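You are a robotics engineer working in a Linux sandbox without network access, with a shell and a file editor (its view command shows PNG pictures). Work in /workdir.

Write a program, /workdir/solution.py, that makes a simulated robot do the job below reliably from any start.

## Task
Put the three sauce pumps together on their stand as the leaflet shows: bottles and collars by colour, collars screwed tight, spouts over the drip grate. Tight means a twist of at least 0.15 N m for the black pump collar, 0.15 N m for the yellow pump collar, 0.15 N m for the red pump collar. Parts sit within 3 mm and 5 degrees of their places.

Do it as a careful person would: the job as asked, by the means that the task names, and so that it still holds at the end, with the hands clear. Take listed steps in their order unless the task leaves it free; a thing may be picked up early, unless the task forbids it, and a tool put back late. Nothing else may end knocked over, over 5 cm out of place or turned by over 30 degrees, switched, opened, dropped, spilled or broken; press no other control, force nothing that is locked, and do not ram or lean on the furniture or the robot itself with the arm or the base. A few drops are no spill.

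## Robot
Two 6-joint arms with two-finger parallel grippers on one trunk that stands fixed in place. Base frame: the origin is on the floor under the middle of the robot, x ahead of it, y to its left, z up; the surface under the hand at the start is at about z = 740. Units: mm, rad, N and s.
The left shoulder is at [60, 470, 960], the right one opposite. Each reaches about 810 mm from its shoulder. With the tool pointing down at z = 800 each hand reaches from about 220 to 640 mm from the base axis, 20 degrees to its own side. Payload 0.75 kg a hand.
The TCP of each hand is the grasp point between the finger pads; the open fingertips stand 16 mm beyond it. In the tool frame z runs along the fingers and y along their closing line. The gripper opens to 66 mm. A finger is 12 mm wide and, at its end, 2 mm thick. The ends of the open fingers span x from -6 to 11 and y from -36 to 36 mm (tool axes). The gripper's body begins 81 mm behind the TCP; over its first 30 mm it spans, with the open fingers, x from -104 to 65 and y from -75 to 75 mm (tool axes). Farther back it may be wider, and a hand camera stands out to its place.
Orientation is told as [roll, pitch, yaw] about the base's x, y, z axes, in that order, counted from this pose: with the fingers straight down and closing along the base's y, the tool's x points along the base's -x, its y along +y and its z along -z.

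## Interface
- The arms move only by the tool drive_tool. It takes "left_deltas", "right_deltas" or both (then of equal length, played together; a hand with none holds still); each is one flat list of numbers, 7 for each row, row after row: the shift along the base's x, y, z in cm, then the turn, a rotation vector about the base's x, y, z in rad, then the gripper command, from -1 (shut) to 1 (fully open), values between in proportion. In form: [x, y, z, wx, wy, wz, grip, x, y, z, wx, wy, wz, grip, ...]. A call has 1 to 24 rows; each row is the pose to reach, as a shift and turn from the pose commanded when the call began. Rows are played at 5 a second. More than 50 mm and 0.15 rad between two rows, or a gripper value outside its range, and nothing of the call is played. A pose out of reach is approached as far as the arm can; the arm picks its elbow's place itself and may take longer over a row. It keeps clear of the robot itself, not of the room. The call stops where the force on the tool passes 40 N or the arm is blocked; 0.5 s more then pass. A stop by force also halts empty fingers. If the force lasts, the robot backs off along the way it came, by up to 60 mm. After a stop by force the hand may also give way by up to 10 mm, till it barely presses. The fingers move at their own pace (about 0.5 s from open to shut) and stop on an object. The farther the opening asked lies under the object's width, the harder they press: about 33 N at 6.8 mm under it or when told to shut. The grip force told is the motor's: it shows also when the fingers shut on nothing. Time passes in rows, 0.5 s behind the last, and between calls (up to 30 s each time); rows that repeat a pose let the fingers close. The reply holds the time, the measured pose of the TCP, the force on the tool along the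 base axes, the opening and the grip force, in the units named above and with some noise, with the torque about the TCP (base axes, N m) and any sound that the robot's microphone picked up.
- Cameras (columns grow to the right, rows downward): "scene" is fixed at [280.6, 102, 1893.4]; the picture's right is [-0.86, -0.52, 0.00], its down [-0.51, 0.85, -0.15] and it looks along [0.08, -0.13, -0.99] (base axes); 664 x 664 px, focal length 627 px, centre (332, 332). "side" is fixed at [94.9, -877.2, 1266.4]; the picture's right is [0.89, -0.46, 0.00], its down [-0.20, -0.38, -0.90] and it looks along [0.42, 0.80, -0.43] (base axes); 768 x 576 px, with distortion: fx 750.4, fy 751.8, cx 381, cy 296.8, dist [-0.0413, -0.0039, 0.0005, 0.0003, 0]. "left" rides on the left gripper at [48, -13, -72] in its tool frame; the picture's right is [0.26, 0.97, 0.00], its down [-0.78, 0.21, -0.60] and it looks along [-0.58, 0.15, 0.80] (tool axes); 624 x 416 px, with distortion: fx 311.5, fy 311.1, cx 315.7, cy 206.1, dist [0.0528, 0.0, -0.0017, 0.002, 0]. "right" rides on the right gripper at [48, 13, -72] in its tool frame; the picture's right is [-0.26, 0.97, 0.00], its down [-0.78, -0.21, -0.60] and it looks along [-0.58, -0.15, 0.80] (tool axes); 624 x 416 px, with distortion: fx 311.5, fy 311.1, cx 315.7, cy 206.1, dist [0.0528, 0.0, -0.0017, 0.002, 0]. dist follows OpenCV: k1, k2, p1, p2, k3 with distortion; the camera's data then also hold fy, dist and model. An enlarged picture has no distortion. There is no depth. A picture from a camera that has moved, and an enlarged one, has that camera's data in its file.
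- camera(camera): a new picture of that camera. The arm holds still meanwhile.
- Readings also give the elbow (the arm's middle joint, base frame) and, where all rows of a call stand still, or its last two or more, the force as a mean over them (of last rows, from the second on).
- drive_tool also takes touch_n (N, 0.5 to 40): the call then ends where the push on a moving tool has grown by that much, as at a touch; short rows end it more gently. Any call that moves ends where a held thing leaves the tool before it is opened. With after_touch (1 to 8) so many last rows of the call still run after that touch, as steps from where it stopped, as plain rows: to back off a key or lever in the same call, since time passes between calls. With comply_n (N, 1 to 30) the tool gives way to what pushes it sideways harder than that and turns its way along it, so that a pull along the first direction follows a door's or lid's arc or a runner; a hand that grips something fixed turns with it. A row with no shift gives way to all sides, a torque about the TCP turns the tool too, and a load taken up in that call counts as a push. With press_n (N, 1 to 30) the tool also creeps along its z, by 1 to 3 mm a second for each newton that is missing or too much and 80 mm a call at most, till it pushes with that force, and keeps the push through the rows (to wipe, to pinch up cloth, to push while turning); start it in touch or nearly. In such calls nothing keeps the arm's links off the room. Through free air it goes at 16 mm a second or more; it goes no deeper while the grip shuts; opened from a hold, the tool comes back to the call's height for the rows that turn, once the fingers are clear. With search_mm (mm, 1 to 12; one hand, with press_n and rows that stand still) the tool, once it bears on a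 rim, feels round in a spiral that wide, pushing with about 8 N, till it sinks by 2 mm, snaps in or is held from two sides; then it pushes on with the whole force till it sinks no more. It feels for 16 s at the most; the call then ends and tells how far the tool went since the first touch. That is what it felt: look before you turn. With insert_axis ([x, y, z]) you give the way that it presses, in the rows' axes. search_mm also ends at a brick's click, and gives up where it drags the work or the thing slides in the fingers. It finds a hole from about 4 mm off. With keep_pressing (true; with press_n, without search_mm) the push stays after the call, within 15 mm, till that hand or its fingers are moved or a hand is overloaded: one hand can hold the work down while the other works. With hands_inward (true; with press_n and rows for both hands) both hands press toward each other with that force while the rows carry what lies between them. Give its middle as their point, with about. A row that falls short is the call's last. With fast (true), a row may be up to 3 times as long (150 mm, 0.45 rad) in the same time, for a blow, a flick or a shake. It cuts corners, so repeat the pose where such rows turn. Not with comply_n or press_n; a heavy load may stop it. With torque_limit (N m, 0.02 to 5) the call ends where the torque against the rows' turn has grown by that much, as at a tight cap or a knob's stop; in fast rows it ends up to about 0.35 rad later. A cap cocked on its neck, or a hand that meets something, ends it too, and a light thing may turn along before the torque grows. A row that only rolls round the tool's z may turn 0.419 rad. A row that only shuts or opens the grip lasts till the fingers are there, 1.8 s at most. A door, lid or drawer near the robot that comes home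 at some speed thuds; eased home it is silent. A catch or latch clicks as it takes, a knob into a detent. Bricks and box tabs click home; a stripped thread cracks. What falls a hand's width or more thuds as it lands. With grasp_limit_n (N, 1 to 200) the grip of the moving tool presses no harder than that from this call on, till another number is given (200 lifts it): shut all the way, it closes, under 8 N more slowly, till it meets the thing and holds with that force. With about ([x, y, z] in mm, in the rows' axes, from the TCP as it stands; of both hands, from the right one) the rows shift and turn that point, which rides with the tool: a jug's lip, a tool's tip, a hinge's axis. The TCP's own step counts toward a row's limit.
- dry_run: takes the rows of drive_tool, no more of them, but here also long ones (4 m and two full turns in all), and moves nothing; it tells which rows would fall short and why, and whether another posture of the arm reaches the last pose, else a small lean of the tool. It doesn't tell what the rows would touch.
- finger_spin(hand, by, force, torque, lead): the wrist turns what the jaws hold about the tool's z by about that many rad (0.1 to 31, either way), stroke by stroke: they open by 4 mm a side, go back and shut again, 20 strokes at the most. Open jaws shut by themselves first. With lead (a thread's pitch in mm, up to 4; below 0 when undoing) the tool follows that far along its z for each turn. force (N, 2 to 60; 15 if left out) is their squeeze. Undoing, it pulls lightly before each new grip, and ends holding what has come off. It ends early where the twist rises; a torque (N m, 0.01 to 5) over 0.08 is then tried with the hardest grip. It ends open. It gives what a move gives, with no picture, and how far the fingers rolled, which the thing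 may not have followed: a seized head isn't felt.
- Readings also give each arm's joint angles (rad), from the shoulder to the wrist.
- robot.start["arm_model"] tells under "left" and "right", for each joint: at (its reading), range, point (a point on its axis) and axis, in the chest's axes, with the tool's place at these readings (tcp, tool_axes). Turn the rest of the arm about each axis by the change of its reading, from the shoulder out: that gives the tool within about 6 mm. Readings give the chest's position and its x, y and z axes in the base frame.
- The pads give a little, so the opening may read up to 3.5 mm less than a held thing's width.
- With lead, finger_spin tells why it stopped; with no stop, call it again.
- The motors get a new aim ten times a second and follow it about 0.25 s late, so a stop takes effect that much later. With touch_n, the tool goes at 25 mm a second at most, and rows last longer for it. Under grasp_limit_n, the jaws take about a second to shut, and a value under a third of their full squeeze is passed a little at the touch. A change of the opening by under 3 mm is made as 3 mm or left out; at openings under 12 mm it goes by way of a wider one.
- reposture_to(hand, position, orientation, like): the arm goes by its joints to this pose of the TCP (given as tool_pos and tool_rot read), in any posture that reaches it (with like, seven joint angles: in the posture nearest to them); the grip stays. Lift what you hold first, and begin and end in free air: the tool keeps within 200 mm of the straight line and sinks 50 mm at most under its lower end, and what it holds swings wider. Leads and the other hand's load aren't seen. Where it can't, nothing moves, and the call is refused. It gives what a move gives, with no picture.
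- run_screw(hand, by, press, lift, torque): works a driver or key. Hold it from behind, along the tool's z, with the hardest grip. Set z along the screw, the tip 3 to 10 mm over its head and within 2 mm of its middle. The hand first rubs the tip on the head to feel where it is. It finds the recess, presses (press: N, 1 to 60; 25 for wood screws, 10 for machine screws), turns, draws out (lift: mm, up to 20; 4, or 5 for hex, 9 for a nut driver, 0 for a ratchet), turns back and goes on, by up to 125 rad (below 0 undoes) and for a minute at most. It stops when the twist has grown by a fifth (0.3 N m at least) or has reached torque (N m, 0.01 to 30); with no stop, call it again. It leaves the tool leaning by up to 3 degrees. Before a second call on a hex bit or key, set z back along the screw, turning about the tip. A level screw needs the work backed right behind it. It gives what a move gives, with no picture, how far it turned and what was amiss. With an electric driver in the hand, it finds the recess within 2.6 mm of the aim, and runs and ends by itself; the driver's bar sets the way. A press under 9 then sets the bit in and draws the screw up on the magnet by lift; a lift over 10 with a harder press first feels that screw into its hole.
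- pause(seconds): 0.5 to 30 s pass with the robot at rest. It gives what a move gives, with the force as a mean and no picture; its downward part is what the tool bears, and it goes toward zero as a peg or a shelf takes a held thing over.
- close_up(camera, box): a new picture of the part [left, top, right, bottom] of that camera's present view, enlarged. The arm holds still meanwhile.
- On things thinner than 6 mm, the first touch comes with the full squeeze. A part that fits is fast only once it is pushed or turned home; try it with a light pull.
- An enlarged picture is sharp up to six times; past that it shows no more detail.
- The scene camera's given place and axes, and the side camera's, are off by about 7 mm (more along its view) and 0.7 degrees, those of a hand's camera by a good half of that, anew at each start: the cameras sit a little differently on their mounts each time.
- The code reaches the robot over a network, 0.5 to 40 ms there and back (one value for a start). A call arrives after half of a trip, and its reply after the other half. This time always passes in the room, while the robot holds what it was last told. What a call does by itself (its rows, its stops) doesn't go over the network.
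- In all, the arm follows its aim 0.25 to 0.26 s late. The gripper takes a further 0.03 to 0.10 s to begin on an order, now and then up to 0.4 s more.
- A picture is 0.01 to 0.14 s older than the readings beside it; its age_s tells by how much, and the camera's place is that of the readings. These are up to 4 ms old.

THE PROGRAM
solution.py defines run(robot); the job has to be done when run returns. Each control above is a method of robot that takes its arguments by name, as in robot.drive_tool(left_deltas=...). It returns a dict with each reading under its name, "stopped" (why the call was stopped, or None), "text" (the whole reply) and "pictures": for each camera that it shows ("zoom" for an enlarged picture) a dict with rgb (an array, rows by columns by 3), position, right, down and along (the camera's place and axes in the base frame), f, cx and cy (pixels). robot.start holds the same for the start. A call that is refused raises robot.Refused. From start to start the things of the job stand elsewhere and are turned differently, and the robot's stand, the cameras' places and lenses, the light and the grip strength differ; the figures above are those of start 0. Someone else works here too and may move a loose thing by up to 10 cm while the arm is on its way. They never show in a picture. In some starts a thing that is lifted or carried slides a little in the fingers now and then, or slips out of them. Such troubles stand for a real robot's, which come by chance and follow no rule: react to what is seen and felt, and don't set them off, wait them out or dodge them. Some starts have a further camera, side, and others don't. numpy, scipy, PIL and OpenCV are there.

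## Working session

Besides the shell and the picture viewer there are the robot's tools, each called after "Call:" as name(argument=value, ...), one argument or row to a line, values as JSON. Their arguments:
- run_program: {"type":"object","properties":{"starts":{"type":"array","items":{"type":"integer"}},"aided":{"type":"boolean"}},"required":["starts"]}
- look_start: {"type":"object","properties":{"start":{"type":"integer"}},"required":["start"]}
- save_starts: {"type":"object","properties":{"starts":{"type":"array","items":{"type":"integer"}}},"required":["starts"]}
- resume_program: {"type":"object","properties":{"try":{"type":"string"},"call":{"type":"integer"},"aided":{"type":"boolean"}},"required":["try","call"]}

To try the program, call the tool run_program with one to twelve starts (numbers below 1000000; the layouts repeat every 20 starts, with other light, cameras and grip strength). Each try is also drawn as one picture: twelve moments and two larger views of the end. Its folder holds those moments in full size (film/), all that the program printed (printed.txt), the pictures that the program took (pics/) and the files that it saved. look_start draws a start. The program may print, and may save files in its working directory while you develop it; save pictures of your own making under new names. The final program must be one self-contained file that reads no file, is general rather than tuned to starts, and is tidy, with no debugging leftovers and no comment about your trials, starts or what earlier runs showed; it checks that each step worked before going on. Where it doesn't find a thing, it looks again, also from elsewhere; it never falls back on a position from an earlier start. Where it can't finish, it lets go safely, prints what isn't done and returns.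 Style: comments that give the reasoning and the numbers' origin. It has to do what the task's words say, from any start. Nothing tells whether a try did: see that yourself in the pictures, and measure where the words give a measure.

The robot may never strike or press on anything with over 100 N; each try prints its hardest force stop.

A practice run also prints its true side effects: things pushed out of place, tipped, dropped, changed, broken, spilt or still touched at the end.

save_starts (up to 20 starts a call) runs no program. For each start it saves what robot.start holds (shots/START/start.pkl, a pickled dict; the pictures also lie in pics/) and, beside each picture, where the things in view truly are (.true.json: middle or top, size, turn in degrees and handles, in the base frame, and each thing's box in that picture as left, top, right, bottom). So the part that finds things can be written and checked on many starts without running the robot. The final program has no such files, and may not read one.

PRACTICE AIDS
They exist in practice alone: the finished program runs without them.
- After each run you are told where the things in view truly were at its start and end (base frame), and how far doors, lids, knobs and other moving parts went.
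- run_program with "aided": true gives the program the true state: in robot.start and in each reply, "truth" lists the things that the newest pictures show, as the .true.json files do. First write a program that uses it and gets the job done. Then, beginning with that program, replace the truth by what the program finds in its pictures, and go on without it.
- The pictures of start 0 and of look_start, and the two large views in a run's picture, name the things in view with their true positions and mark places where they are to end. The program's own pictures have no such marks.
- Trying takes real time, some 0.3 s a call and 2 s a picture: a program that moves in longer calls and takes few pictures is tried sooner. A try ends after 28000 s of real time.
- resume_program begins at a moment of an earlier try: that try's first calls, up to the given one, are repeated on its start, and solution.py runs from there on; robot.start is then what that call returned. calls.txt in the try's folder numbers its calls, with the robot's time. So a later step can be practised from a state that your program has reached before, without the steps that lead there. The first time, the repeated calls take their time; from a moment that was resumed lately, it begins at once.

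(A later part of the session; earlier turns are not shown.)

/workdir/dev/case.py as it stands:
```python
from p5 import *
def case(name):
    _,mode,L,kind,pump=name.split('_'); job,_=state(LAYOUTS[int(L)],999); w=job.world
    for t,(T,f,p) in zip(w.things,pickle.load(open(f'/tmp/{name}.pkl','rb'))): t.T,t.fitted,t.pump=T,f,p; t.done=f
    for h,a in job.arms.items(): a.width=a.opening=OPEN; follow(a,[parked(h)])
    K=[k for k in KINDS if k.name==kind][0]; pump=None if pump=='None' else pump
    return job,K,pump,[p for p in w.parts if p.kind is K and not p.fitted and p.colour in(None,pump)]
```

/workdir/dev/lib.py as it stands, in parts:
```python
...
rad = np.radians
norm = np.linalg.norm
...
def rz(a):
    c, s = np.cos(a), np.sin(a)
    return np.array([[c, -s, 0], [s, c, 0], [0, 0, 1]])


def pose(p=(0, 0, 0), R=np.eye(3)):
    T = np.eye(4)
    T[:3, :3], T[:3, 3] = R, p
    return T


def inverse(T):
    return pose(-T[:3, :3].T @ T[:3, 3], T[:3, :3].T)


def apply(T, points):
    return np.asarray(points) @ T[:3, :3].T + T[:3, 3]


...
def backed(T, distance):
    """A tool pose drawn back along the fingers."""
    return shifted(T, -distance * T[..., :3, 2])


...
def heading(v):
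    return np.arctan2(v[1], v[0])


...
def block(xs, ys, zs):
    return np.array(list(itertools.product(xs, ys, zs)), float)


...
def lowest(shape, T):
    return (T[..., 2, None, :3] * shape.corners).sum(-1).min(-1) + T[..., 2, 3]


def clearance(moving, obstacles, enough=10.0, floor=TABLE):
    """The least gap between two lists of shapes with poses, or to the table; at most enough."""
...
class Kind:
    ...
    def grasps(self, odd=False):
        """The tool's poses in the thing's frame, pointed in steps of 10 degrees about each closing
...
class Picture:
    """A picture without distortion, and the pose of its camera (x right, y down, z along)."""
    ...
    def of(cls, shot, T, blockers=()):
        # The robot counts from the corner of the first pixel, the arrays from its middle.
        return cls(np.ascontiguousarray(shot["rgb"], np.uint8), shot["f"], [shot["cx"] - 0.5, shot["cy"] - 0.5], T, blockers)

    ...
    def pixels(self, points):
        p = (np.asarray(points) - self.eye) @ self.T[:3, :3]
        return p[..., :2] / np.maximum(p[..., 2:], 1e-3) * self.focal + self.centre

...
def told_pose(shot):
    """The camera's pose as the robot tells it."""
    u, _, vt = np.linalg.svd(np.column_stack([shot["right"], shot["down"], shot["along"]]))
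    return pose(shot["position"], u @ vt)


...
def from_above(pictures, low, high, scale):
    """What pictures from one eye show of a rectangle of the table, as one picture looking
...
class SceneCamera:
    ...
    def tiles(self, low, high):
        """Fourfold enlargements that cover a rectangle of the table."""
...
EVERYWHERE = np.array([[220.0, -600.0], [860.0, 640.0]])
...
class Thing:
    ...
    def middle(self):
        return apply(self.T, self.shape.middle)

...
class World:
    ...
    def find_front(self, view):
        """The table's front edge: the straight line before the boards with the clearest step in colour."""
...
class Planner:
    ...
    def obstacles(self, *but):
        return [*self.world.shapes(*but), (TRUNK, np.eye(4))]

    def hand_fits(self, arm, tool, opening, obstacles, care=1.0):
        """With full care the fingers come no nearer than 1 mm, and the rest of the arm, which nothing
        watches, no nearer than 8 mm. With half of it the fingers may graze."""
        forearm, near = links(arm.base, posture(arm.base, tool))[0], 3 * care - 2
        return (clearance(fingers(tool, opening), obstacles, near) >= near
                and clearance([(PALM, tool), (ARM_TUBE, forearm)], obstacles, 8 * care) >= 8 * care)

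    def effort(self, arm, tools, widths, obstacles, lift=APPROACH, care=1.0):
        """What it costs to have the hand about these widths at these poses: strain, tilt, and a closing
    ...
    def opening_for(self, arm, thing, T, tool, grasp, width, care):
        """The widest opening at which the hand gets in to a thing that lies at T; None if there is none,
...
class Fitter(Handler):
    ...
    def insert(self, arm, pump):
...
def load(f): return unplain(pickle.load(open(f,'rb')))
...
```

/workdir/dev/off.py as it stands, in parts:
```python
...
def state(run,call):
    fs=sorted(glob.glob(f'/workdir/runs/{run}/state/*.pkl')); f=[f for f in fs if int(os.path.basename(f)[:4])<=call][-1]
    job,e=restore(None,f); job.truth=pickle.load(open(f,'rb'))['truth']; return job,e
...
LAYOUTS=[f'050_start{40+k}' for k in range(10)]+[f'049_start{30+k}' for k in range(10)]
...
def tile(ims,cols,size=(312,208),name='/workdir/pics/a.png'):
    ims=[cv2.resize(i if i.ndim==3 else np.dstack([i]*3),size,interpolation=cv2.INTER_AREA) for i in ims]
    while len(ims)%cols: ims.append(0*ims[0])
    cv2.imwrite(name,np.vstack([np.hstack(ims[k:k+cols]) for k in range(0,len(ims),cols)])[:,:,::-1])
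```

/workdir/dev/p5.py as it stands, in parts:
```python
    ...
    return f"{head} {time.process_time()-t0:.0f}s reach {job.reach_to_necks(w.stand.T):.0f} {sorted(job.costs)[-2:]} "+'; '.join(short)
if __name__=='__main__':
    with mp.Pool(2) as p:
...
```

View /workdir/pics/b.png

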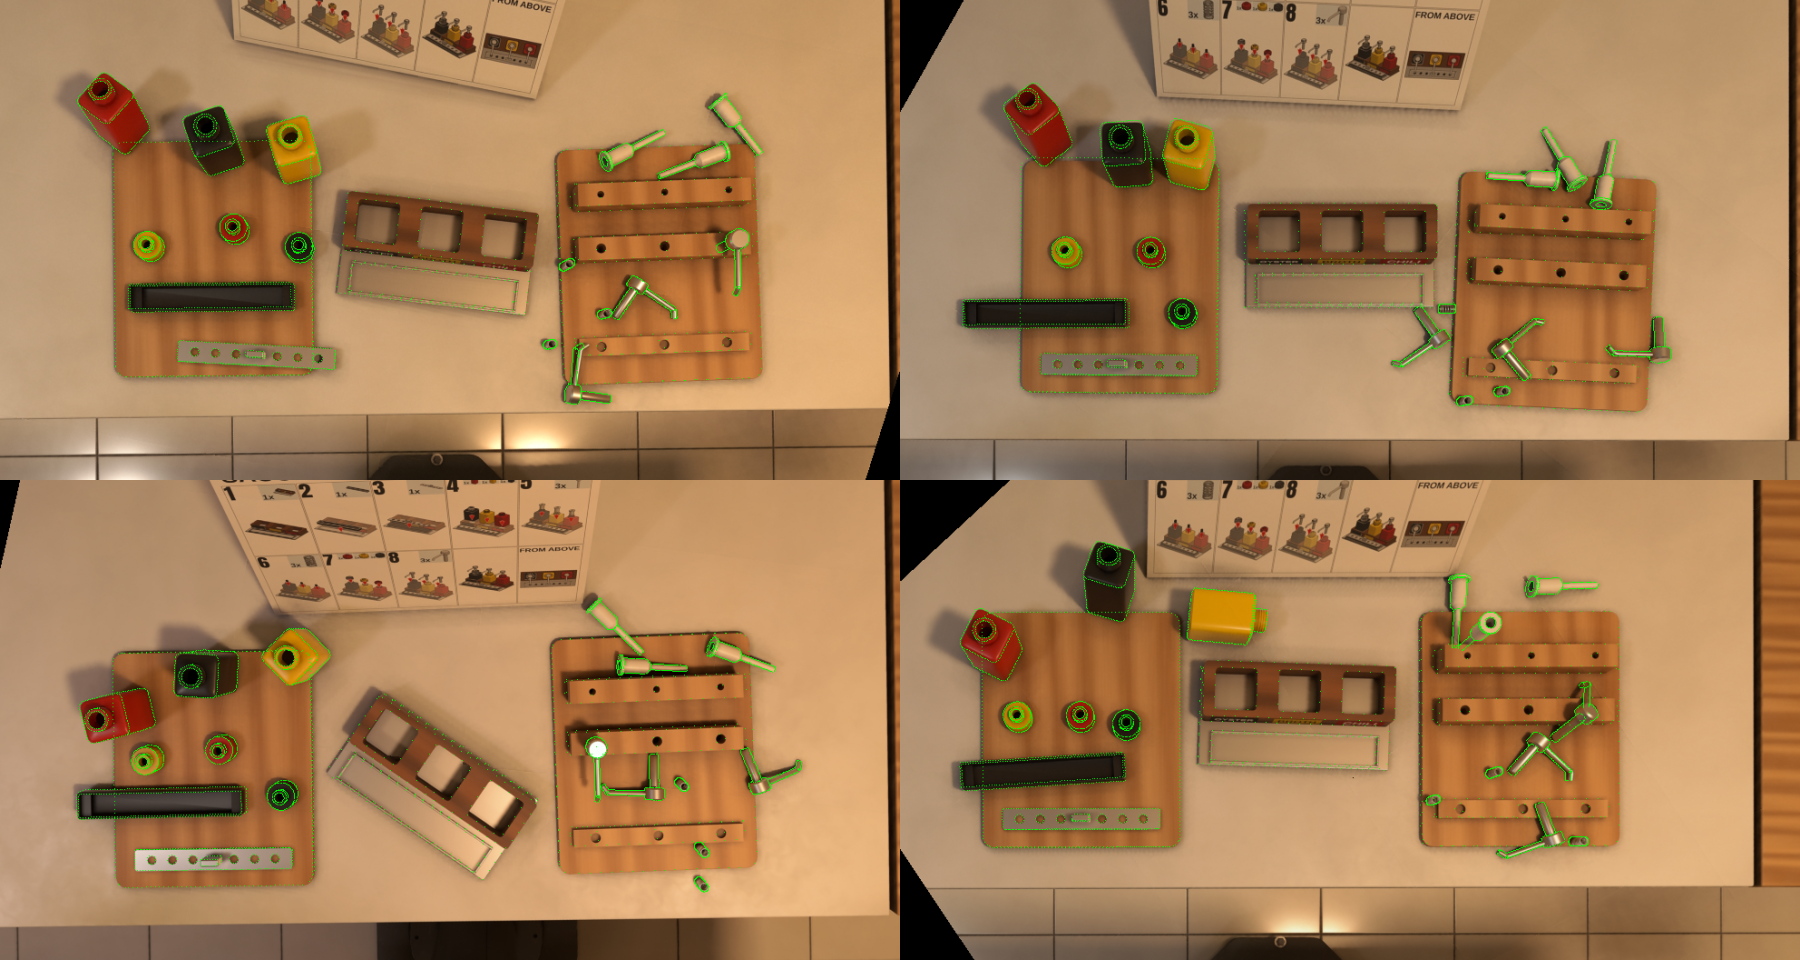

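View /workdir/pics/a.png

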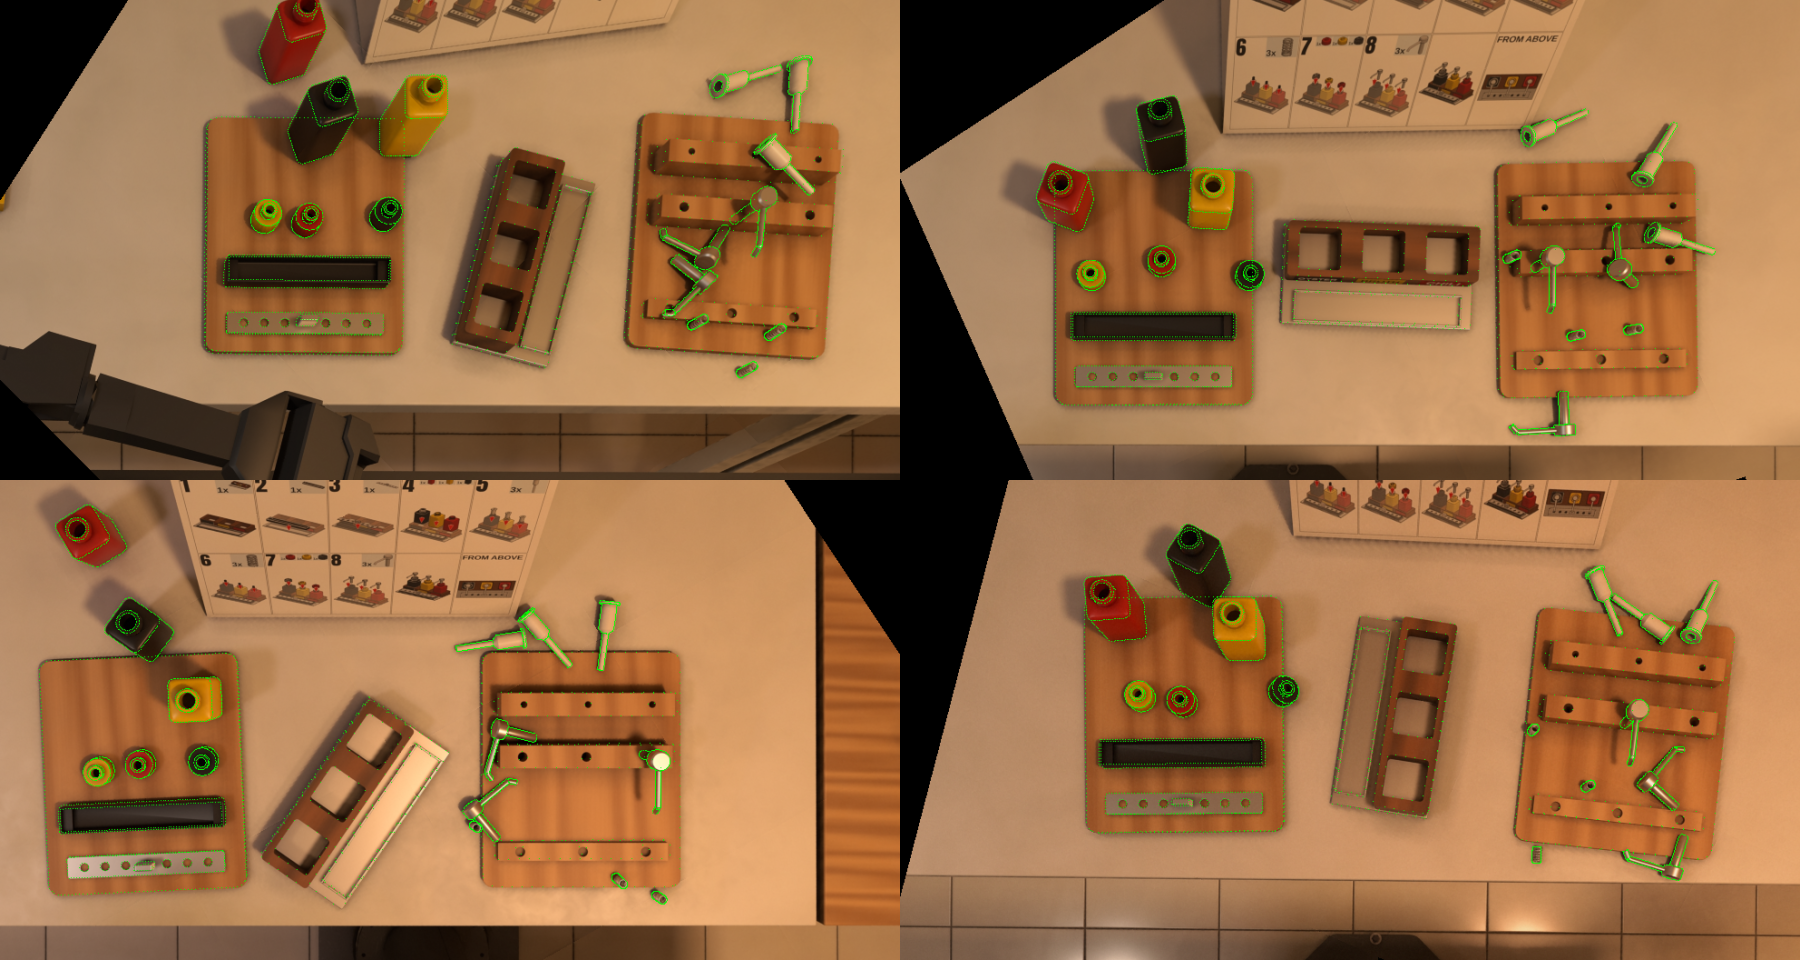

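```bash
cd /workdir; cat > dev/why.py <<'E'
from case import *
import collections
def why(job,part,daring=2):
    P=job.planner; w=job.world; care=0.5 if daring>1 else 1.0
    print(part.name,part.middle.round(),part.T[:3,2])
    twists=rad([0,-15,15,-30,30]); grasps,widths,own=(np.concatenate([e]*5) for e in part.kind.grasps(True))
    twists=np.repeat(twists,len(grasps)//5); tools=backed(part.T@grasps,-12)
    tools[:,:3,:3]=Rotation.from_rotvec(np.outer(twists,Z)).as_matrix()@tools[:,:3,:3]; tools=backed(tools,12)
    for arm in job.arms.values():
        e0=P.effort(arm,tools,widths,[],care=care); e1=P.effort(arm,tools,widths,P.obstacles(part),care=care)
        ok=np.flatnonzero(np.isfinite(e0)); c=collections.Counter()
        good=[g for g in np.flatnonzero(np.isfinite(e1))[:400] if P.opening_for(arm,part,part.T,tools[g],grasps[g],widths[g],care)]
        for g in ok[::max(1,len(ok)//150)]:
            names=[t.name for t in w.things if t.T is not None and not P.hand_fits(arm,tools[g],widths[g]+6,[(t.shape,t.T)],care)]
            if not P.hand_fits(arm,tools[g],widths[g]+6,[],care): names=['table']
            if not names and clearance([(part.shape,tools[g]@inverse(grasps[g]))],P.obstacles(part),0)<=clearance([(part.shape,part.T)],P.obstacles(part),0)-2: names=['turn']
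            c[tuple(names)]+=1
        print(' ',arm.hand,'kin',len(ok),'sieve',np.isfinite(e1).sum(),'good',len(good),c.most_common(6))
        for g in good[:3]: print('    ',grasps[g][:3,3],widths[g],tools[g][:3,2],round(e1[g],1),twists[g])
if __name__=='__main__':
  for name in sys.argv[1:]:
    job,K,pump,parts=case('case_0_'+name); print('==',name)
    for p in parts: why(job,p)
E
ls /tmp/case_0_*; python3 dev/why.py 10_barrel_red 13_barrel_yellow 16_barrel_red 17_spring_red 19_barrel_yellow 19_head_red
```

```text
/tmp/case_0_10_barrel_red.pkl
/tmp/case_0_13_barrel_red.pkl
/tmp/case_0_13_barrel_yellow.pkl
/tmp/case_0_14_gutter_None.pkl
/tmp/case_0_16_barrel_red.pkl
/tmp/case_0_17_spring_red.pkl
/tmp/case_0_18_bottle_black.pkl
/tmp/case_0_19_barrel_yellow.pkl
/tmp/case_0_19_head_red.pkl
== 10_barrel_red
barrel [ 604. -256.  757.] [0.06 0.99 0.1 ]
  left kin 0 sieve 0 good 0 []
  right kin 2208 sieve 0 good 0 [(('rack',), 69), (('rack', 'barrel'), 42), (('rack', 'head'), 24), (('rack', 'barrel', 'head'), 11), (('table',), 9), (('rack', 'head', 'head'), 3)]
== 13_barrel_yellow
barrel [ 672. -122.  754.] [ 1.   -0.07 -0.  ]
  left kin 0 sieve 0 good 0 []
  right kin 140 sieve 1 good 0 [(('rack',), 68), (('rack', 'barrel'), 47), (('table',), 14), (('rack', 'head'), 6), (('rack', 'barrel', 'head'), 5)]
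barrel [ 710. -269.  750.] [-0.05  1.    0.08]
  left kin 0 sieve 0 good 0 []
  right kin 181 sieve 42 good 0 [(('rack',), 98), (('rack', 'barrel'), 74), (('table',), 9)]
== 16_barrel_red
barrel [ 746. -383.  750.] [-0.3   0.95  0.07]
  left kin 0 sieve 0 good 0 []
  right kin 125 sieve 38 good 0 [(('rack',), 56), (('rack', 'barrel'), 46), (('table',), 22), (('barrel',), 1)]
== 17_spring_red
spring [ 502. -195.  759.] [0. 0. 1.]
  left kin 0 sieve 0 good 0 []
  right kin 5749 sieve 3 good 0 [(('rack', 'head'), 68), (('rack',), 17), (('rack', 'red bottle', 'head'), 10), (('rack', 'red bottle', 'barrel', 'head'), 10), (('table',), 7), (('rack', 'red bottle'), 7)]
== 19_barrel_yellow
barrel [635. -34. 749.] [ 0.15 -0.98  0.1 ]
  left kin 0 sieve 0 good 0 []
  right kin 8 sieve 0 good 0 [(('rack', 'barrel'), 3), (('table',), 3), (('rack',), 2)]
barrel [ 639. -112.  753.] [0.75 0.66 0.02]
  left kin 0 sieve 0 good 0 []
  right kin 343 sieve 59 good 11 [(('rack',), 68), (('rack', 'barrel'), 54), (('table',), 21), (('rack', 'barrel', 'barrel'), 9), (('rack', 'head'), 7), ((), 5)]
     [-2.28 12.92 24.73] 8.0 [ 0.29  0.45 -0.84] 0.7 0.0
     [ 2.28 12.92 36.73] 8.0 [ 0.49  0.23 -0.84] 0.7 0.0
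     [-2.28 12.92 36.73] 8.0 [ 0.29  0.45 -0.84] 0.9 0.0
== 19_head_red
head [485. -58. 755.] [0.24 0.96 0.14]
  left kin 380 sieve 0 good 0 [(('rack',), 68), (('rack', 'head'), 55), (('table',), 25), (('rack', 'red bottle'), 8), (('rack', 'red bottle', 'head'), 5), (('stand', 'rack', 'gutter', 'grate', 'red bottle', 'head', 'head'), 3)]
  right kin 1708 sieve 43 good 0 [(('rack',), 83), (('rack', 'head'), 55), (('table',), 18)]
```

```bash
cd /workdir; cat > dev/why2.py <<'E'
from case import *
import collections
def why(job,part,care=0.5,tw=(0,-15,15,-30,30,-45,45,-60,60)):
    P=job.planner; w=job.world; arm=job.arms['right']
    print(part.name,part.middle.round(),part.T[:3,2],'low',lowest(part.shape,part.T))
    twists=rad(tw); grasps,widths,own=(np.concatenate([e]*len(tw)) for e in part.kind.grasps(True))
    twists=np.repeat(twists,len(grasps)//len(tw)); tools=backed(part.T@grasps,-12)
    tools[:,:3,:3]=Rotation.from_rotvec(np.outer(twists,Z)).as_matrix()@tools[:,:3,:3]; tools=backed(tools,12)
    e1=P.effort(arm,tools,widths,P.obstacles(part),care=care); c=collections.Counter(); around=P.obstacles(part); lying=clearance([(part.shape,part.T)],around,0)
    for g in np.flatnonzero(np.isfinite(e1))[:600]:
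        a=abs(twists[g]); wd=(widths[g]+14*np.sin(a))/np.cos(a); op=min(wd+6,66); t=tools[g]
        if not P.hand_fits(arm,t,widths[g],around,care): r='closed:'+str([x.name for x in w.things if x.T is not None and x is not part and not P.hand_fits(arm,t,widths[g],[(x.shape,x.T)],care)][:2])
        elif clearance([(part.shape,t@inverse(grasps[g]))],around,0)<=lying-2: r='turn'
        elif not P.hand_fits(arm,t,op,around,care): r='open'
        elif not all(P.hand_fits(arm,backed(t,b),op,around,care) for b in (12,28,45)): r='way'
        elif not all(P.hand_fits(arm,backed(t,b),op,[(part.shape,part.T)],care) for b in (0,12,28,45)): r='own'
        else: r='GOOD'
        c[r,round(np.degrees(a)),widths[g]]+=1
    print('  ',sorted(c.items()))
for name in sys.argv[1:]:
    job,K,pump,parts=case('case_0_'+name); print('==',name)
    for p in parts: why(job,p)
E
python3 dev/why2.py 10_barrel_red 13_barrel_yellow 16_barrel_red 17_spring_red 19_barrel_yellow 19_head_red | sed 's/np.float64//g'
```

```text
== 10_barrel_red
barrel [ 604. -256.  757.] [0.06 0.99 0.1 ] low 747.9929559520654
   [(("closed:['rack']", 45, (8.0)), 2), (("closed:['rack']", 60, (8.0)), 2), (("closed:['rack']", 60, (20.0)), 12), (("closed:['rack']", 60, (27.0)), 1), (('turn', 60, (8.0)), 2), (('turn', 60, (20.0)), 4), (('turn', 60, (27.0)), 1)]
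== 13_barrel_yellow
barrel [ 672. -122.  754.] [ 1.   -0.07 -0.  ] low 739.9704304157294
   [(("closed:['rack']", 15, (20.0)), 1)]
barrel [ 710. -269.  750.] [-0.05  1.    0.08] low 739.9998815353189
   [(('GOOD', 45, (8.0)), 2), (("closed:['leaflet', 'stand']", 0, (8.0)), 1), (("closed:['leaflet', 'stand']", 45, (20.0)), 1), (("closed:['leaflet', 'stand']", 60, (20.0)), 1), (("closed:['rack', 'head']", 60, (8.0)), 1), (("closed:['rack']", 0, (8.0)), 11), (("closed:['rack']", 15, (8.0)), 11), (("closed:['rack']", 15, (20.0)), 8), (("closed:['rack']", 30, (8.0)), 7), (("closed:['rack']", 30, (20.0)), 4), (("closed:['rack']", 45, (8.0)), 3), (("closed:['rack']", 45, (20.0)), 6), (("closed:['rack']", 45, (27.0)), 1), (("closed:['rack']", 60, (8.0)), 5), (("closed:['rack']", 60, (20.0)), 14), (("closed:['rack']", 60, (27.0)), 2), (('open', 45, (8.0)), 2), (('open', 60, (8.0)), 8), (('own', 45, (8.0)), 2), (('own', 60, (8.0)), 1), (('turn', 60, (8.0)), 3), (('turn', 60, (20.0)), 7), (('turn', 60, (27.0)), 1)]
== 16_barrel_red
barrel [ 746. -383.  750.] [-0.3   0.95  0.07] low 739.9885205159262
   [(('GOOD', 60, (20.0)), 1), (("closed:['rack', 'head']", 60, (20.0)), 1), (("closed:['rack']", 0, (8.0)), 2), (("closed:['rack']", 0, (20.0)), 3), (("closed:['rack']", 15, (8.0)), 6), (("closed:['rack']", 15, (20.0)), 12), (("closed:['rack']", 30, (8.0)), 12), (("closed:['rack']", 30, (20.0)), 2), (("closed:['rack']", 45, (8.0)), 13), (("closed:['rack']", 45, (20.0)), 13), (("closed:['rack']", 60, (8.0)), 7), (("closed:['rack']", 60, (20.0)), 10), (("closed:['rack']", 60, (27.0)), 5), (('open', 30, (8.0)), 1), (('open', 60, (20.0)), 4), (('turn', 45, (8.0)), 1), (('turn', 60, (8.0)), 2)]
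== 17_spring_red
spring [ 502. -195.  759.] [0. 0. 1.] low 748.0
   [(("closed:['rack', 'head']", 30, (12.0)), 1), (("closed:['rack', 'head']", 45, (12.0)), 1), (("closed:['rack']", 30, (12.0)), 2), (("closed:['rack']", 45, (12.0)), 2), (("closed:['rack']", 60, (12.0)), 6)]
== 19_barrel_yellow
barrel [635. -34. 749.] [ 0.15 -0.98  0.1 ] low 739.9925826429782
   []
barrel [ 639. -112.  753.] [0.75 0.66 0.02] low 739.9790898632707
   [(('GOOD', 0, (8.0)), 3), (('GOOD', 15, (8.0)), 4), (('GOOD', 30, (8.0)), 3), (("closed:['leaflet', 'stand']", 0, (8.0)), 2), (("closed:['rack', 'barrel']", 30, (20.0)), 1), (("closed:['rack', 'head']", 30, (20.0)), 2), (("closed:['rack']", 0, (8.0)), 2), (("closed:['rack']", 0, (20.0)), 6), (("closed:['rack']", 15, (8.0)), 6), (("closed:['rack']", 15, (20.0)), 14), (("closed:['rack']", 30, (8.0)), 8), (("closed:['rack']", 30, (20.0)), 4), (("closed:['rack']", 45, (8.0)), 6), (("closed:['rack']", 45, (20.0)), 7), (("closed:['rack']", 60, (8.0)), 3), (("closed:['rack']", 60, (20.0)), 8), (('open', 30, (20.0)), 1), (('open', 45, (20.0)), 1), (('own', 45, (8.0)), 2), (('turn', 15, (8.0)), 2), (('turn', 30, (8.0)), 1)]
== 19_head_red
head [485. -58. 755.] [0.24 0.96 0.14] low 748.0
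   [(("closed:['rack']", 0, (12.0)), 5), (("closed:['rack']", 15, (12.0)), 16), (("closed:['rack']", 30, (12.0)), 5), (("closed:['rack']", 45, (12.0)), 22), (("closed:['rack']", 60, (12.0)), 40), (('open', 0, (12.0)), 5), (('turn', 15, (12.0)), 9), (('turn', 30, (12.0)), 3), (('turn', 45, (12.0)), 7), (('turn', 60, (12.0)), 21)]
```

```bash
cd /workdir; cat > /tmp/t1.py <<'E'
import sys; sys.path.insert(0,'/workdir/dev')
from off import *
import json,glob
for L,r in enumerate(LAYOUTS):
    job,_=state(r,999); w=job.world; d=load(f'/workdir/runs/{r}/tiles.pkl')
    o=[(i['name'],np.round(apply(inverse(w.front),i['centre'])[:2]).tolist(),i.get('size')) for i in d['truth'] if not any(k in i['name'] for k in('pump','sauce','drip'))]
    print(L,w.front[:3,3].round(),round(np.degrees(heading(w.front[:3,0]))),o)
E
python3 /tmp/t1.py | cut -c1-330; cat dev/ed.py; grep -n "def resting" -A22 src/c_vision.py
```

```text
0 [253.  -4. 740.] 0 []
1 [244. -16. 740.] 0 []
2 [248. -25. 740.] -1 []
3 [248. -13. 740.] -1 []
4 [276.  74. 740.] 0 []
5 [200.  -1. 740.] 0 []
6 [256.  -6. 740.] -1 []
7 [209.  86. 740.] 1 []
8 [241.  36. 740.] 1 []
9 [257.  40. 740.] 0 []
10 [253.  39. 740.] 1 []
11 [251.   6. 740.] 0 []
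12 [248. -13. 740.] 1 []
13 [302.  89. 740.] 0 []
14 [311. -52. 740.] -1 []
15 [256. -17. 740.] 0 []
16 [303. -70. 740.] 0 []
17 [249. -12. 740.] 0 []
18 [252.  -3. 740.] 0 []
19 [248. 141. 740.] 0 []
def sub(f,a,b):
    f='/workdir/src/'+f; s=open(f).read(); assert s.count(a)==1,(f,s.count(a),a); open(f,'w').write(s.replace(a,b))
def between(f,a,b,new):
    "replace from the start of a up to (not including) b"
    f='/workdir/src/'+f; s=open(f).read(); assert s.count(a)==1,(f,s.count(a),a); i=s.index(a); j=s.index(b,i+1) if b else len(s); open(f,'w').write(s[:i]+new+s[j:])
349:def resting(kind, up, at, step, all_round=False):
350-    """The kind's poses on the table with its middle at a place, turned in steps of this angle
351-    (all round, or until they look the same again)."""
352-    R = frame(up, Y if abs(unit(up)[1]) < 0.9 else X).T
353-    middle = np.r_[at, TABLE - ((kind.shape.corners - kind.shape.middle) @ R[2]).min()]
354-    period = 2 * np.pi / (kind.symmetry or 1e9) if abs(R[2, 2]) > 0.999 and not all_round else 2 * np.pi
355-    return [pose(middle - rz(yaw) @ R @ kind.shape.middle, rz(yaw) @ R)
356-            for yaw in np.linspace(0, period, 1 + int(period / step), endpoint=False)]
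357-
358-
359-def spot(view, kind, tint, rests, at, half, count):
360-    """For each rest, the likeliest poses of a kind within half (mm) of a place in a view from
361-    above, with their scores: its outline is slid over the edges in steps of 2 mm."""
362-    centre = np.r_[at, TABLE]
363-    scale = view.scale(centre)
364-    cells, spare = int(half / 2), int(kind.shape.radius * 0.65) + 6
365-    grid = np.arange(-cells - spare, cells + spare + 1) * 2.0
366-    part = view.around(centre, grid[-1])
367-    u, v = np.clip(np.int_(part.pixels(centre)[:, None] + grid * scale + 0.5), 0, part.size[:, None] - 1)
368-    worth = np.uint8(250 * np.exp(-0.5 * (np.arange(256) / 4 / scale / 1.6) ** 2))
369-    # In a tangle of edges anything fits, so part of what fits by chance is taken off.
370-    maps = [np.int16(m) - 0.6 * cv2.GaussianBlur(m, (0, 0), 3.5) for m in worth[part.nearest[:, v[:, None], u]]]
371-    off_colour = ~part.tinted(tint, np.stack(np.meshgrid(u, v), -1))
```

```bash
cd /workdir; cat > /tmp/t1.py <<'E'
import sys; sys.path.insert(0,'/workdir/dev')
from off import *
ims=[]
for L in (0,4,5,7,13,14,16,19):
    r=LAYOUTS[L]; job,_=state(r,999); w=job.world
    im=cv2.imread(glob.glob(f'/workdir/shots/{L}/pics/*scene.png')[0])[:,:,::-1].copy()
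    d=pickle.load(open(f'/workdir/shots/{L}/start.pkl','rb'))['pictures']['scene']; P=Picture.of(d,told_pose(d))
    for x in np.arange(0,700,10):
        for y in (-600,600,700): cv2.circle(im,tuple(map(int,P.pixels(apply(w.front,[x,y,0])))),1,(0,255,0))
    for y in np.arange(-600,700,10):
        for x in (0,520): cv2.circle(im,tuple(map(int,P.pixels(apply(w.front,[x,y,0])))),1,(0,255,0))
    ims.append(im)
tile(ims,4,(450,450))
E
python3 /tmp/t1.py
```

```text
(no output)
```

View /workdir/pics/a.png

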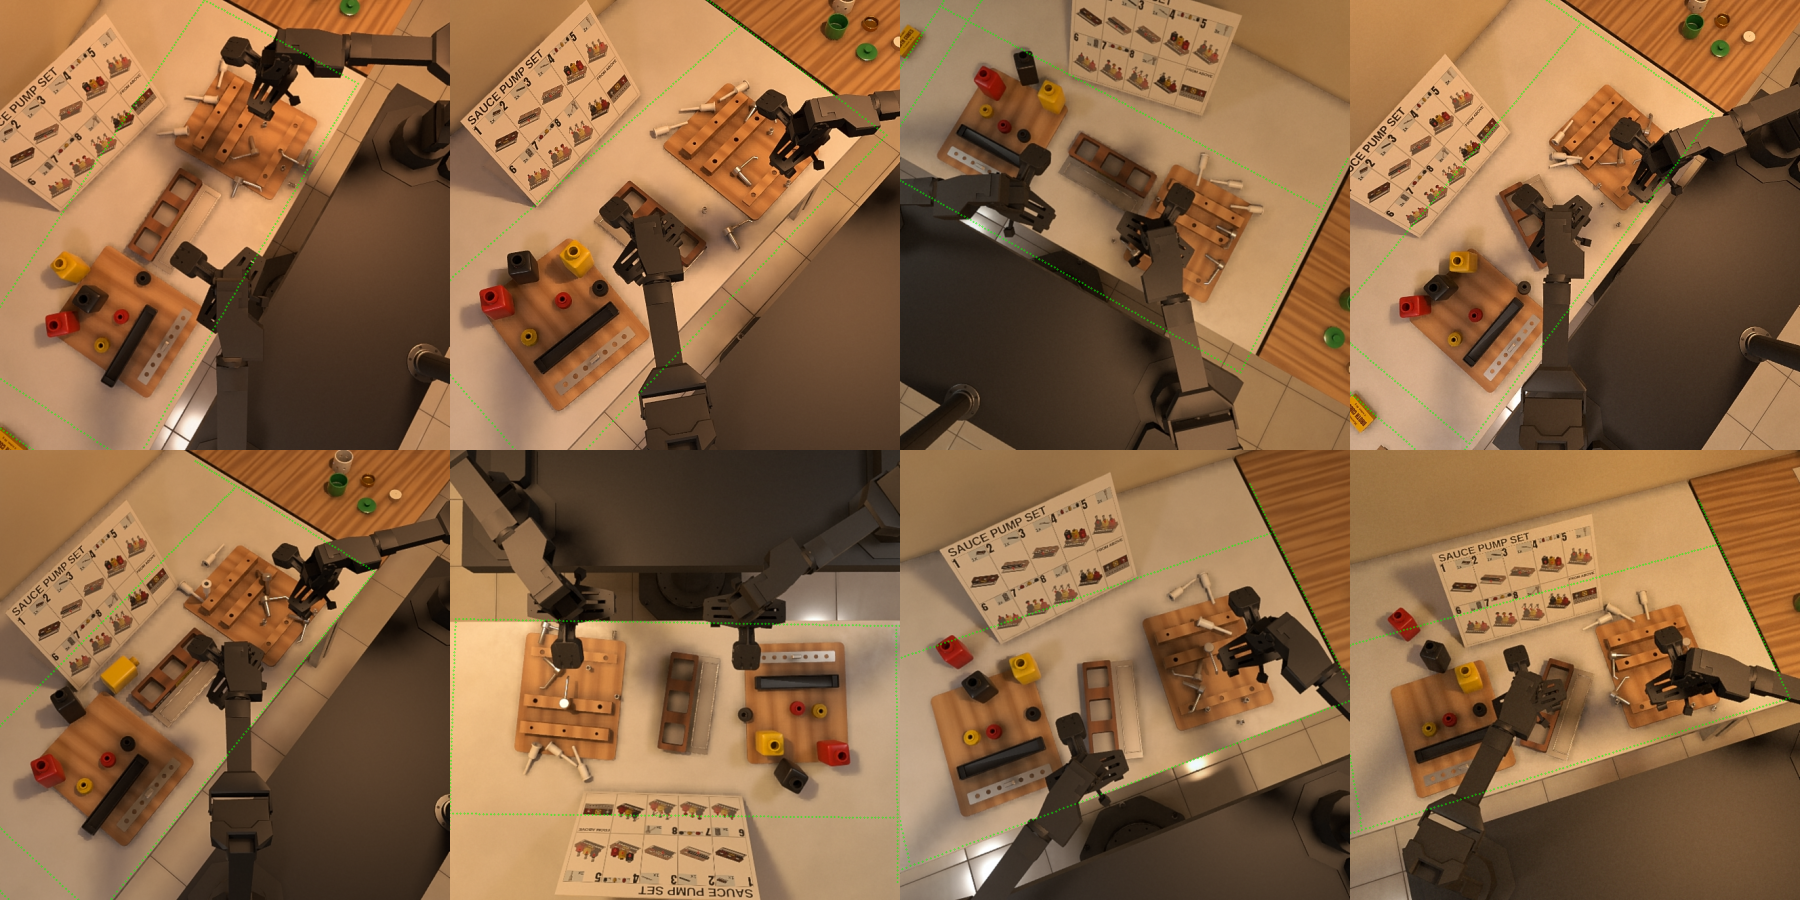

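```bash
cd /workdir; cat dev/s3.py; cat > /tmp/t1.py <<'E'
import sys; sys.path.insert(0,'/workdir/dev')
from off import *
for L,r in enumerate(LAYOUTS):
    job,_=state(r,999); w=job.world; d=load(f'/workdir/runs/{r}/tiles.pkl'); old=w.front
    for t,(T,g,sc) in zip(w.things,pickle.load(open(f'/workdir/dev/surv/surv{L}.pkl','rb'))): t.T,t.guesses,t.score=T,g,sc
    v=from_above(d['tiles'],EVERYWHERE[0]-30,EVERYWHERE[1]+30,1.0); w.find_front(v)
    print(L,old[:2,3].round(),w.front[:2,3].round(),[apply(inverse(w.front),t.T[:3,3])[:2].round() for t in (w.board,w.rack,w.stand,w.leaflet)])
E
python3 /tmp/t1.py
```

```text
from off import *
import multiprocessing as mp, time
def one(L):
    r=LAYOUTS[L]; job,_=state(r,999); d=load(f'runs/{r}/tiles.pkl'); w0=job.world
    w=job.world=World(job.scene,w0.leaflet.T); t0=time.process_time(); w.survey(d['tiles'])
    pickle.dump([(t.T,t.guesses,t.score) for t in w.things],open(f'/tmp/surv{L}.pkl','wb'))
    return f"{L} {time.process_time()-t0:.0f}s {compare(job,d['truth'])} low {[(t.name,round(float(t.score),2)) for t in w.parts if t.score<0.35]} spr {[round(float(t.score),2) for t in w.parts[-3:]]}"
if __name__=='__main__':
    lib.BLACKLIMIT=float(sys.argv[1])
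    with mp.Pool(2) as p:
        for s in p.imap(one,[int(a) for a in sys.argv[2:]] or range(20)): print(s.replace('.0,',',').replace('.0]',']'),flush=True)
0 [253.  -4.] [253.  -4.] [array([223., 301.]), array([ 217., -301.]), array([254.,  13.]), array([488., -53.])]
1 [244. -16.] [244. -16.] [array([231., 307.]), array([ 225., -307.]), array([210.,  35.]), array([483., -50.])]
2 [248. -25.] [248. -25.] [array([200., 314.]), array([ 216., -314.]), array([230.,  12.]), array([478., -44.])]
3 [248. -13.] [248. -13.] [array([218., 323.]), array([ 222., -323.]), array([250.,  -5.]), array([477., -19.])]
4 [276.  74.] [276.  74.] [array([237., 314.]), array([ 231., -314.]), array([240.,  20.]), array([518., -46.])]
5 [200.  -1.] [200.  -1.] [array([216., 312.]), array([ 272., -312.]), array([305., -23.]), array([551.,  26.])]
6 [256.  -6.] [256.  -6.] [array([214., 308.]), array([ 214., -308.]), array([225.,  -7.]), array([457., -21.])]
7 [209.  86.] [209.  86.] [array([211., 325.]), array([ 217., -325.]), array([253.,   2.]), array([496.,  46.])]
8 [241.  36.] [241.  36.] [array([266., 305.]), array([ 250., -305.]), array([267.,  -0.]), array([519.,  67.])]
9 [257.  40.] [257.  40.] [array([222., 297.]), array([ 202., -297.]), array([247.,  -4.]), array([460.,  37.])]
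10 [253.  39.] [253.  39.] [array([216., 302.]), array([ 228., -302.]), array([188.,   3.]), array([427.,   4.])]
11 [251.   6.] [251.   6.] [array([237., 320.]), array([ 215., -320.]), array([251., -17.]), array([454.,   3.])]
12 [248. -13.] [248. -13.] [array([216., 303.]), array([ 220., -303.]), array([243.,   0.]), array([481., -34.])]
13 [302.  89.] [302.  89.] [array([214., 300.]), array([ 214., -300.]), array([230.,   8.]), array([420.,   1.])]
14 [311. -52.] [311. -52.] [array([221., 302.]), array([ 203., -302.]), array([222.,  15.]), array([453., -56.])]
15 [256. -17.] [256. -17.] [array([214., 303.]), array([ 202., -303.]), array([248.,   3.]), array([477.,  68.])]
16 [303. -70.] [303. -70.] [array([229., 293.]), array([ 231., -293.]), array([193.,  -8.]), array([492.,   4.])]
17 [249. -12.] [249. -12.] [array([212., 303.]), array([ 228., -303.]), array([229.,  -3.]), array([425.,   2.])]
18 [252.  -3.] [252.  -3.] [array([214., 306.]), array([ 214., -306.]), array([233.,  19.]), array([458.,  -6.])]
19 [248. 141.] [248. 141.] [array([209., 300.]), array([ 215., -300.]), array([169.,  10.]), array([422.,   3.])]
```

```bash
cd /workdir; cat > /tmp/t1.py <<'E'
import sys; sys.path.insert(0,'/workdir/dev')
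from off import *
ims=[]
for L,r in enumerate(LAYOUTS):
    job,_=state(r,999); w=job.world; d=load(f'/workdir/runs/{r}/tiles.pkl')
    for t,(T,g,sc) in zip(w.things,pickle.load(open(f'/workdir/dev/surv/surv{L}.pkl','rb'))): t.T,t.guesses,t.score=T,g,sc
    view=from_above(d['tiles'],EVERYWHERE[0]-30,EVERYWHERE[1]+30,1.0)
    boards = np.array([thing.T[:3, 3] for thing in (w.board, w.rack)])
    turn = heading(boards[0] - boards[1]) - np.pi / 2
    A=np.arange(-0.15, 0.15, 0.005); O=np.arange(170,262,2)
    lines = [pose(boards.mean(0) - rz(turn + a) @ X * out, rz(turn + a)) for a in A for out in O]
    sides = block((-2.5, 2.5), np.arange(-440, 440, 10), [0]).reshape(2, -1, 3)
    u, v = np.clip(view.pixels([apply(T, sides) for T in lines]), 0, view.size - 1).astype(int).T
    c = np.log(view.rgb[v, u] + 25.0); s=norm(c[:, 0] - c[:, 1], axis=-1)
    m=np.percentile(s,30,axis=0).reshape(len(A),-1); p=m.max(0); pk=[k for k in range(1,len(O)-1) if p[k]>=p[k-1] and p[k]>p[k+1] and p[k]>0.04]
    print(L,[(int(O[k]),round(p[k],2).item(),round(np.degrees(turn+A[m[:,k].argmax()]),1).item()) for k in pk])
    if L in(4,5,7,8):
        im=view.rgb.copy()
        for k in pk:
            for q in view.pixels(apply(lines[m[:,k].argmax()*len(O)+k],sides[0,::2]+X*2.5)).astype(int): cv2.circle(im,tuple(map(int,q)),1,(0,255,0))
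        ims.append(im[-220:])
tile(ims,1,(1300,220))
E
python3 /tmp/t1.py
```

```text
0 [(220, 0.93, 0.1), (226, 0.48, 0.4)]
1 [(174, 0.04, 0.2), (228, 0.69, -0.0)]
2 [(208, 0.63, -0.7), (222, 0.04, -6.4), (228, 0.05, -3.2), (232, 0.05, -3.8), (240, 0.05, 1.3), (244, 0.05, 0.5), (252, 0.04, 1.1)]
3 [(222, 0.71, -0.4), (236, 0.06, 2.8), (246, 0.43, -0.4), (250, 0.43, -0.7)]
4 [(202, 0.06, -8.1), (210, 0.3, -0.6), (218, 0.05, -1.8), (224, 0.06, -2.3), (234, 1.1, -0.3), (240, 0.44, -0.3), (258, 0.05, -0.1)]
5 [(188, 0.64, -0.2), (200, 0.06, 2.1), (204, 0.06, 2.4), (212, 0.06, 0.7), (218, 0.08, -0.2), (222, 0.05, 5.0), (226, 0.06, -3.3), (230, 0.06, -2.8), (234, 0.05, -2.5), (244, 0.67, 0.1), (250, 0.26, 0.1)]
6 [(214, 0.8, -0.8)]
7 [(214, 0.68, 0.6)]
8 [(206, 0.35, 0.8), (236, 0.04, -3.5), (240, 0.04, 4.5), (258, 1.03, 0.8)]
9 [(212, 0.61, -0.1), (220, 0.05, -0.9), (228, 0.06, -2.6), (232, 0.06, -2.9), (236, 0.06, 3.1), (244, 0.06, -0.1)]
10 [(222, 0.67, 0.9)]
11 [(226, 0.64, 0.1)]
12 [(218, 0.68, 0.2), (234, 0.05, 3.7), (246, 0.29, 0.2), (252, 0.33, 0.2)]
13 [(214, 0.69, 0.2)]
14 [(212, 0.6, -0.7), (216, 0.32, -0.5)]
15 [(208, 0.67, -0.1)]
16 [(230, 0.9, -0.3), (242, 0.25, -0.3)]
17 [(220, 0.6, -0.4), (234, 0.07, 1.6), (240, 0.06, -0.1), (246, 0.06, -0.7)]
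18 [(214, 0.48, -0.4), (224, 0.09, -1.8), (232, 0.07, 2.2), (238, 0.06, 3.6), (246, 0.07, 4.2), (252, 0.05, 3.3)]
19 [(214, 0.6, 0.1)]
```

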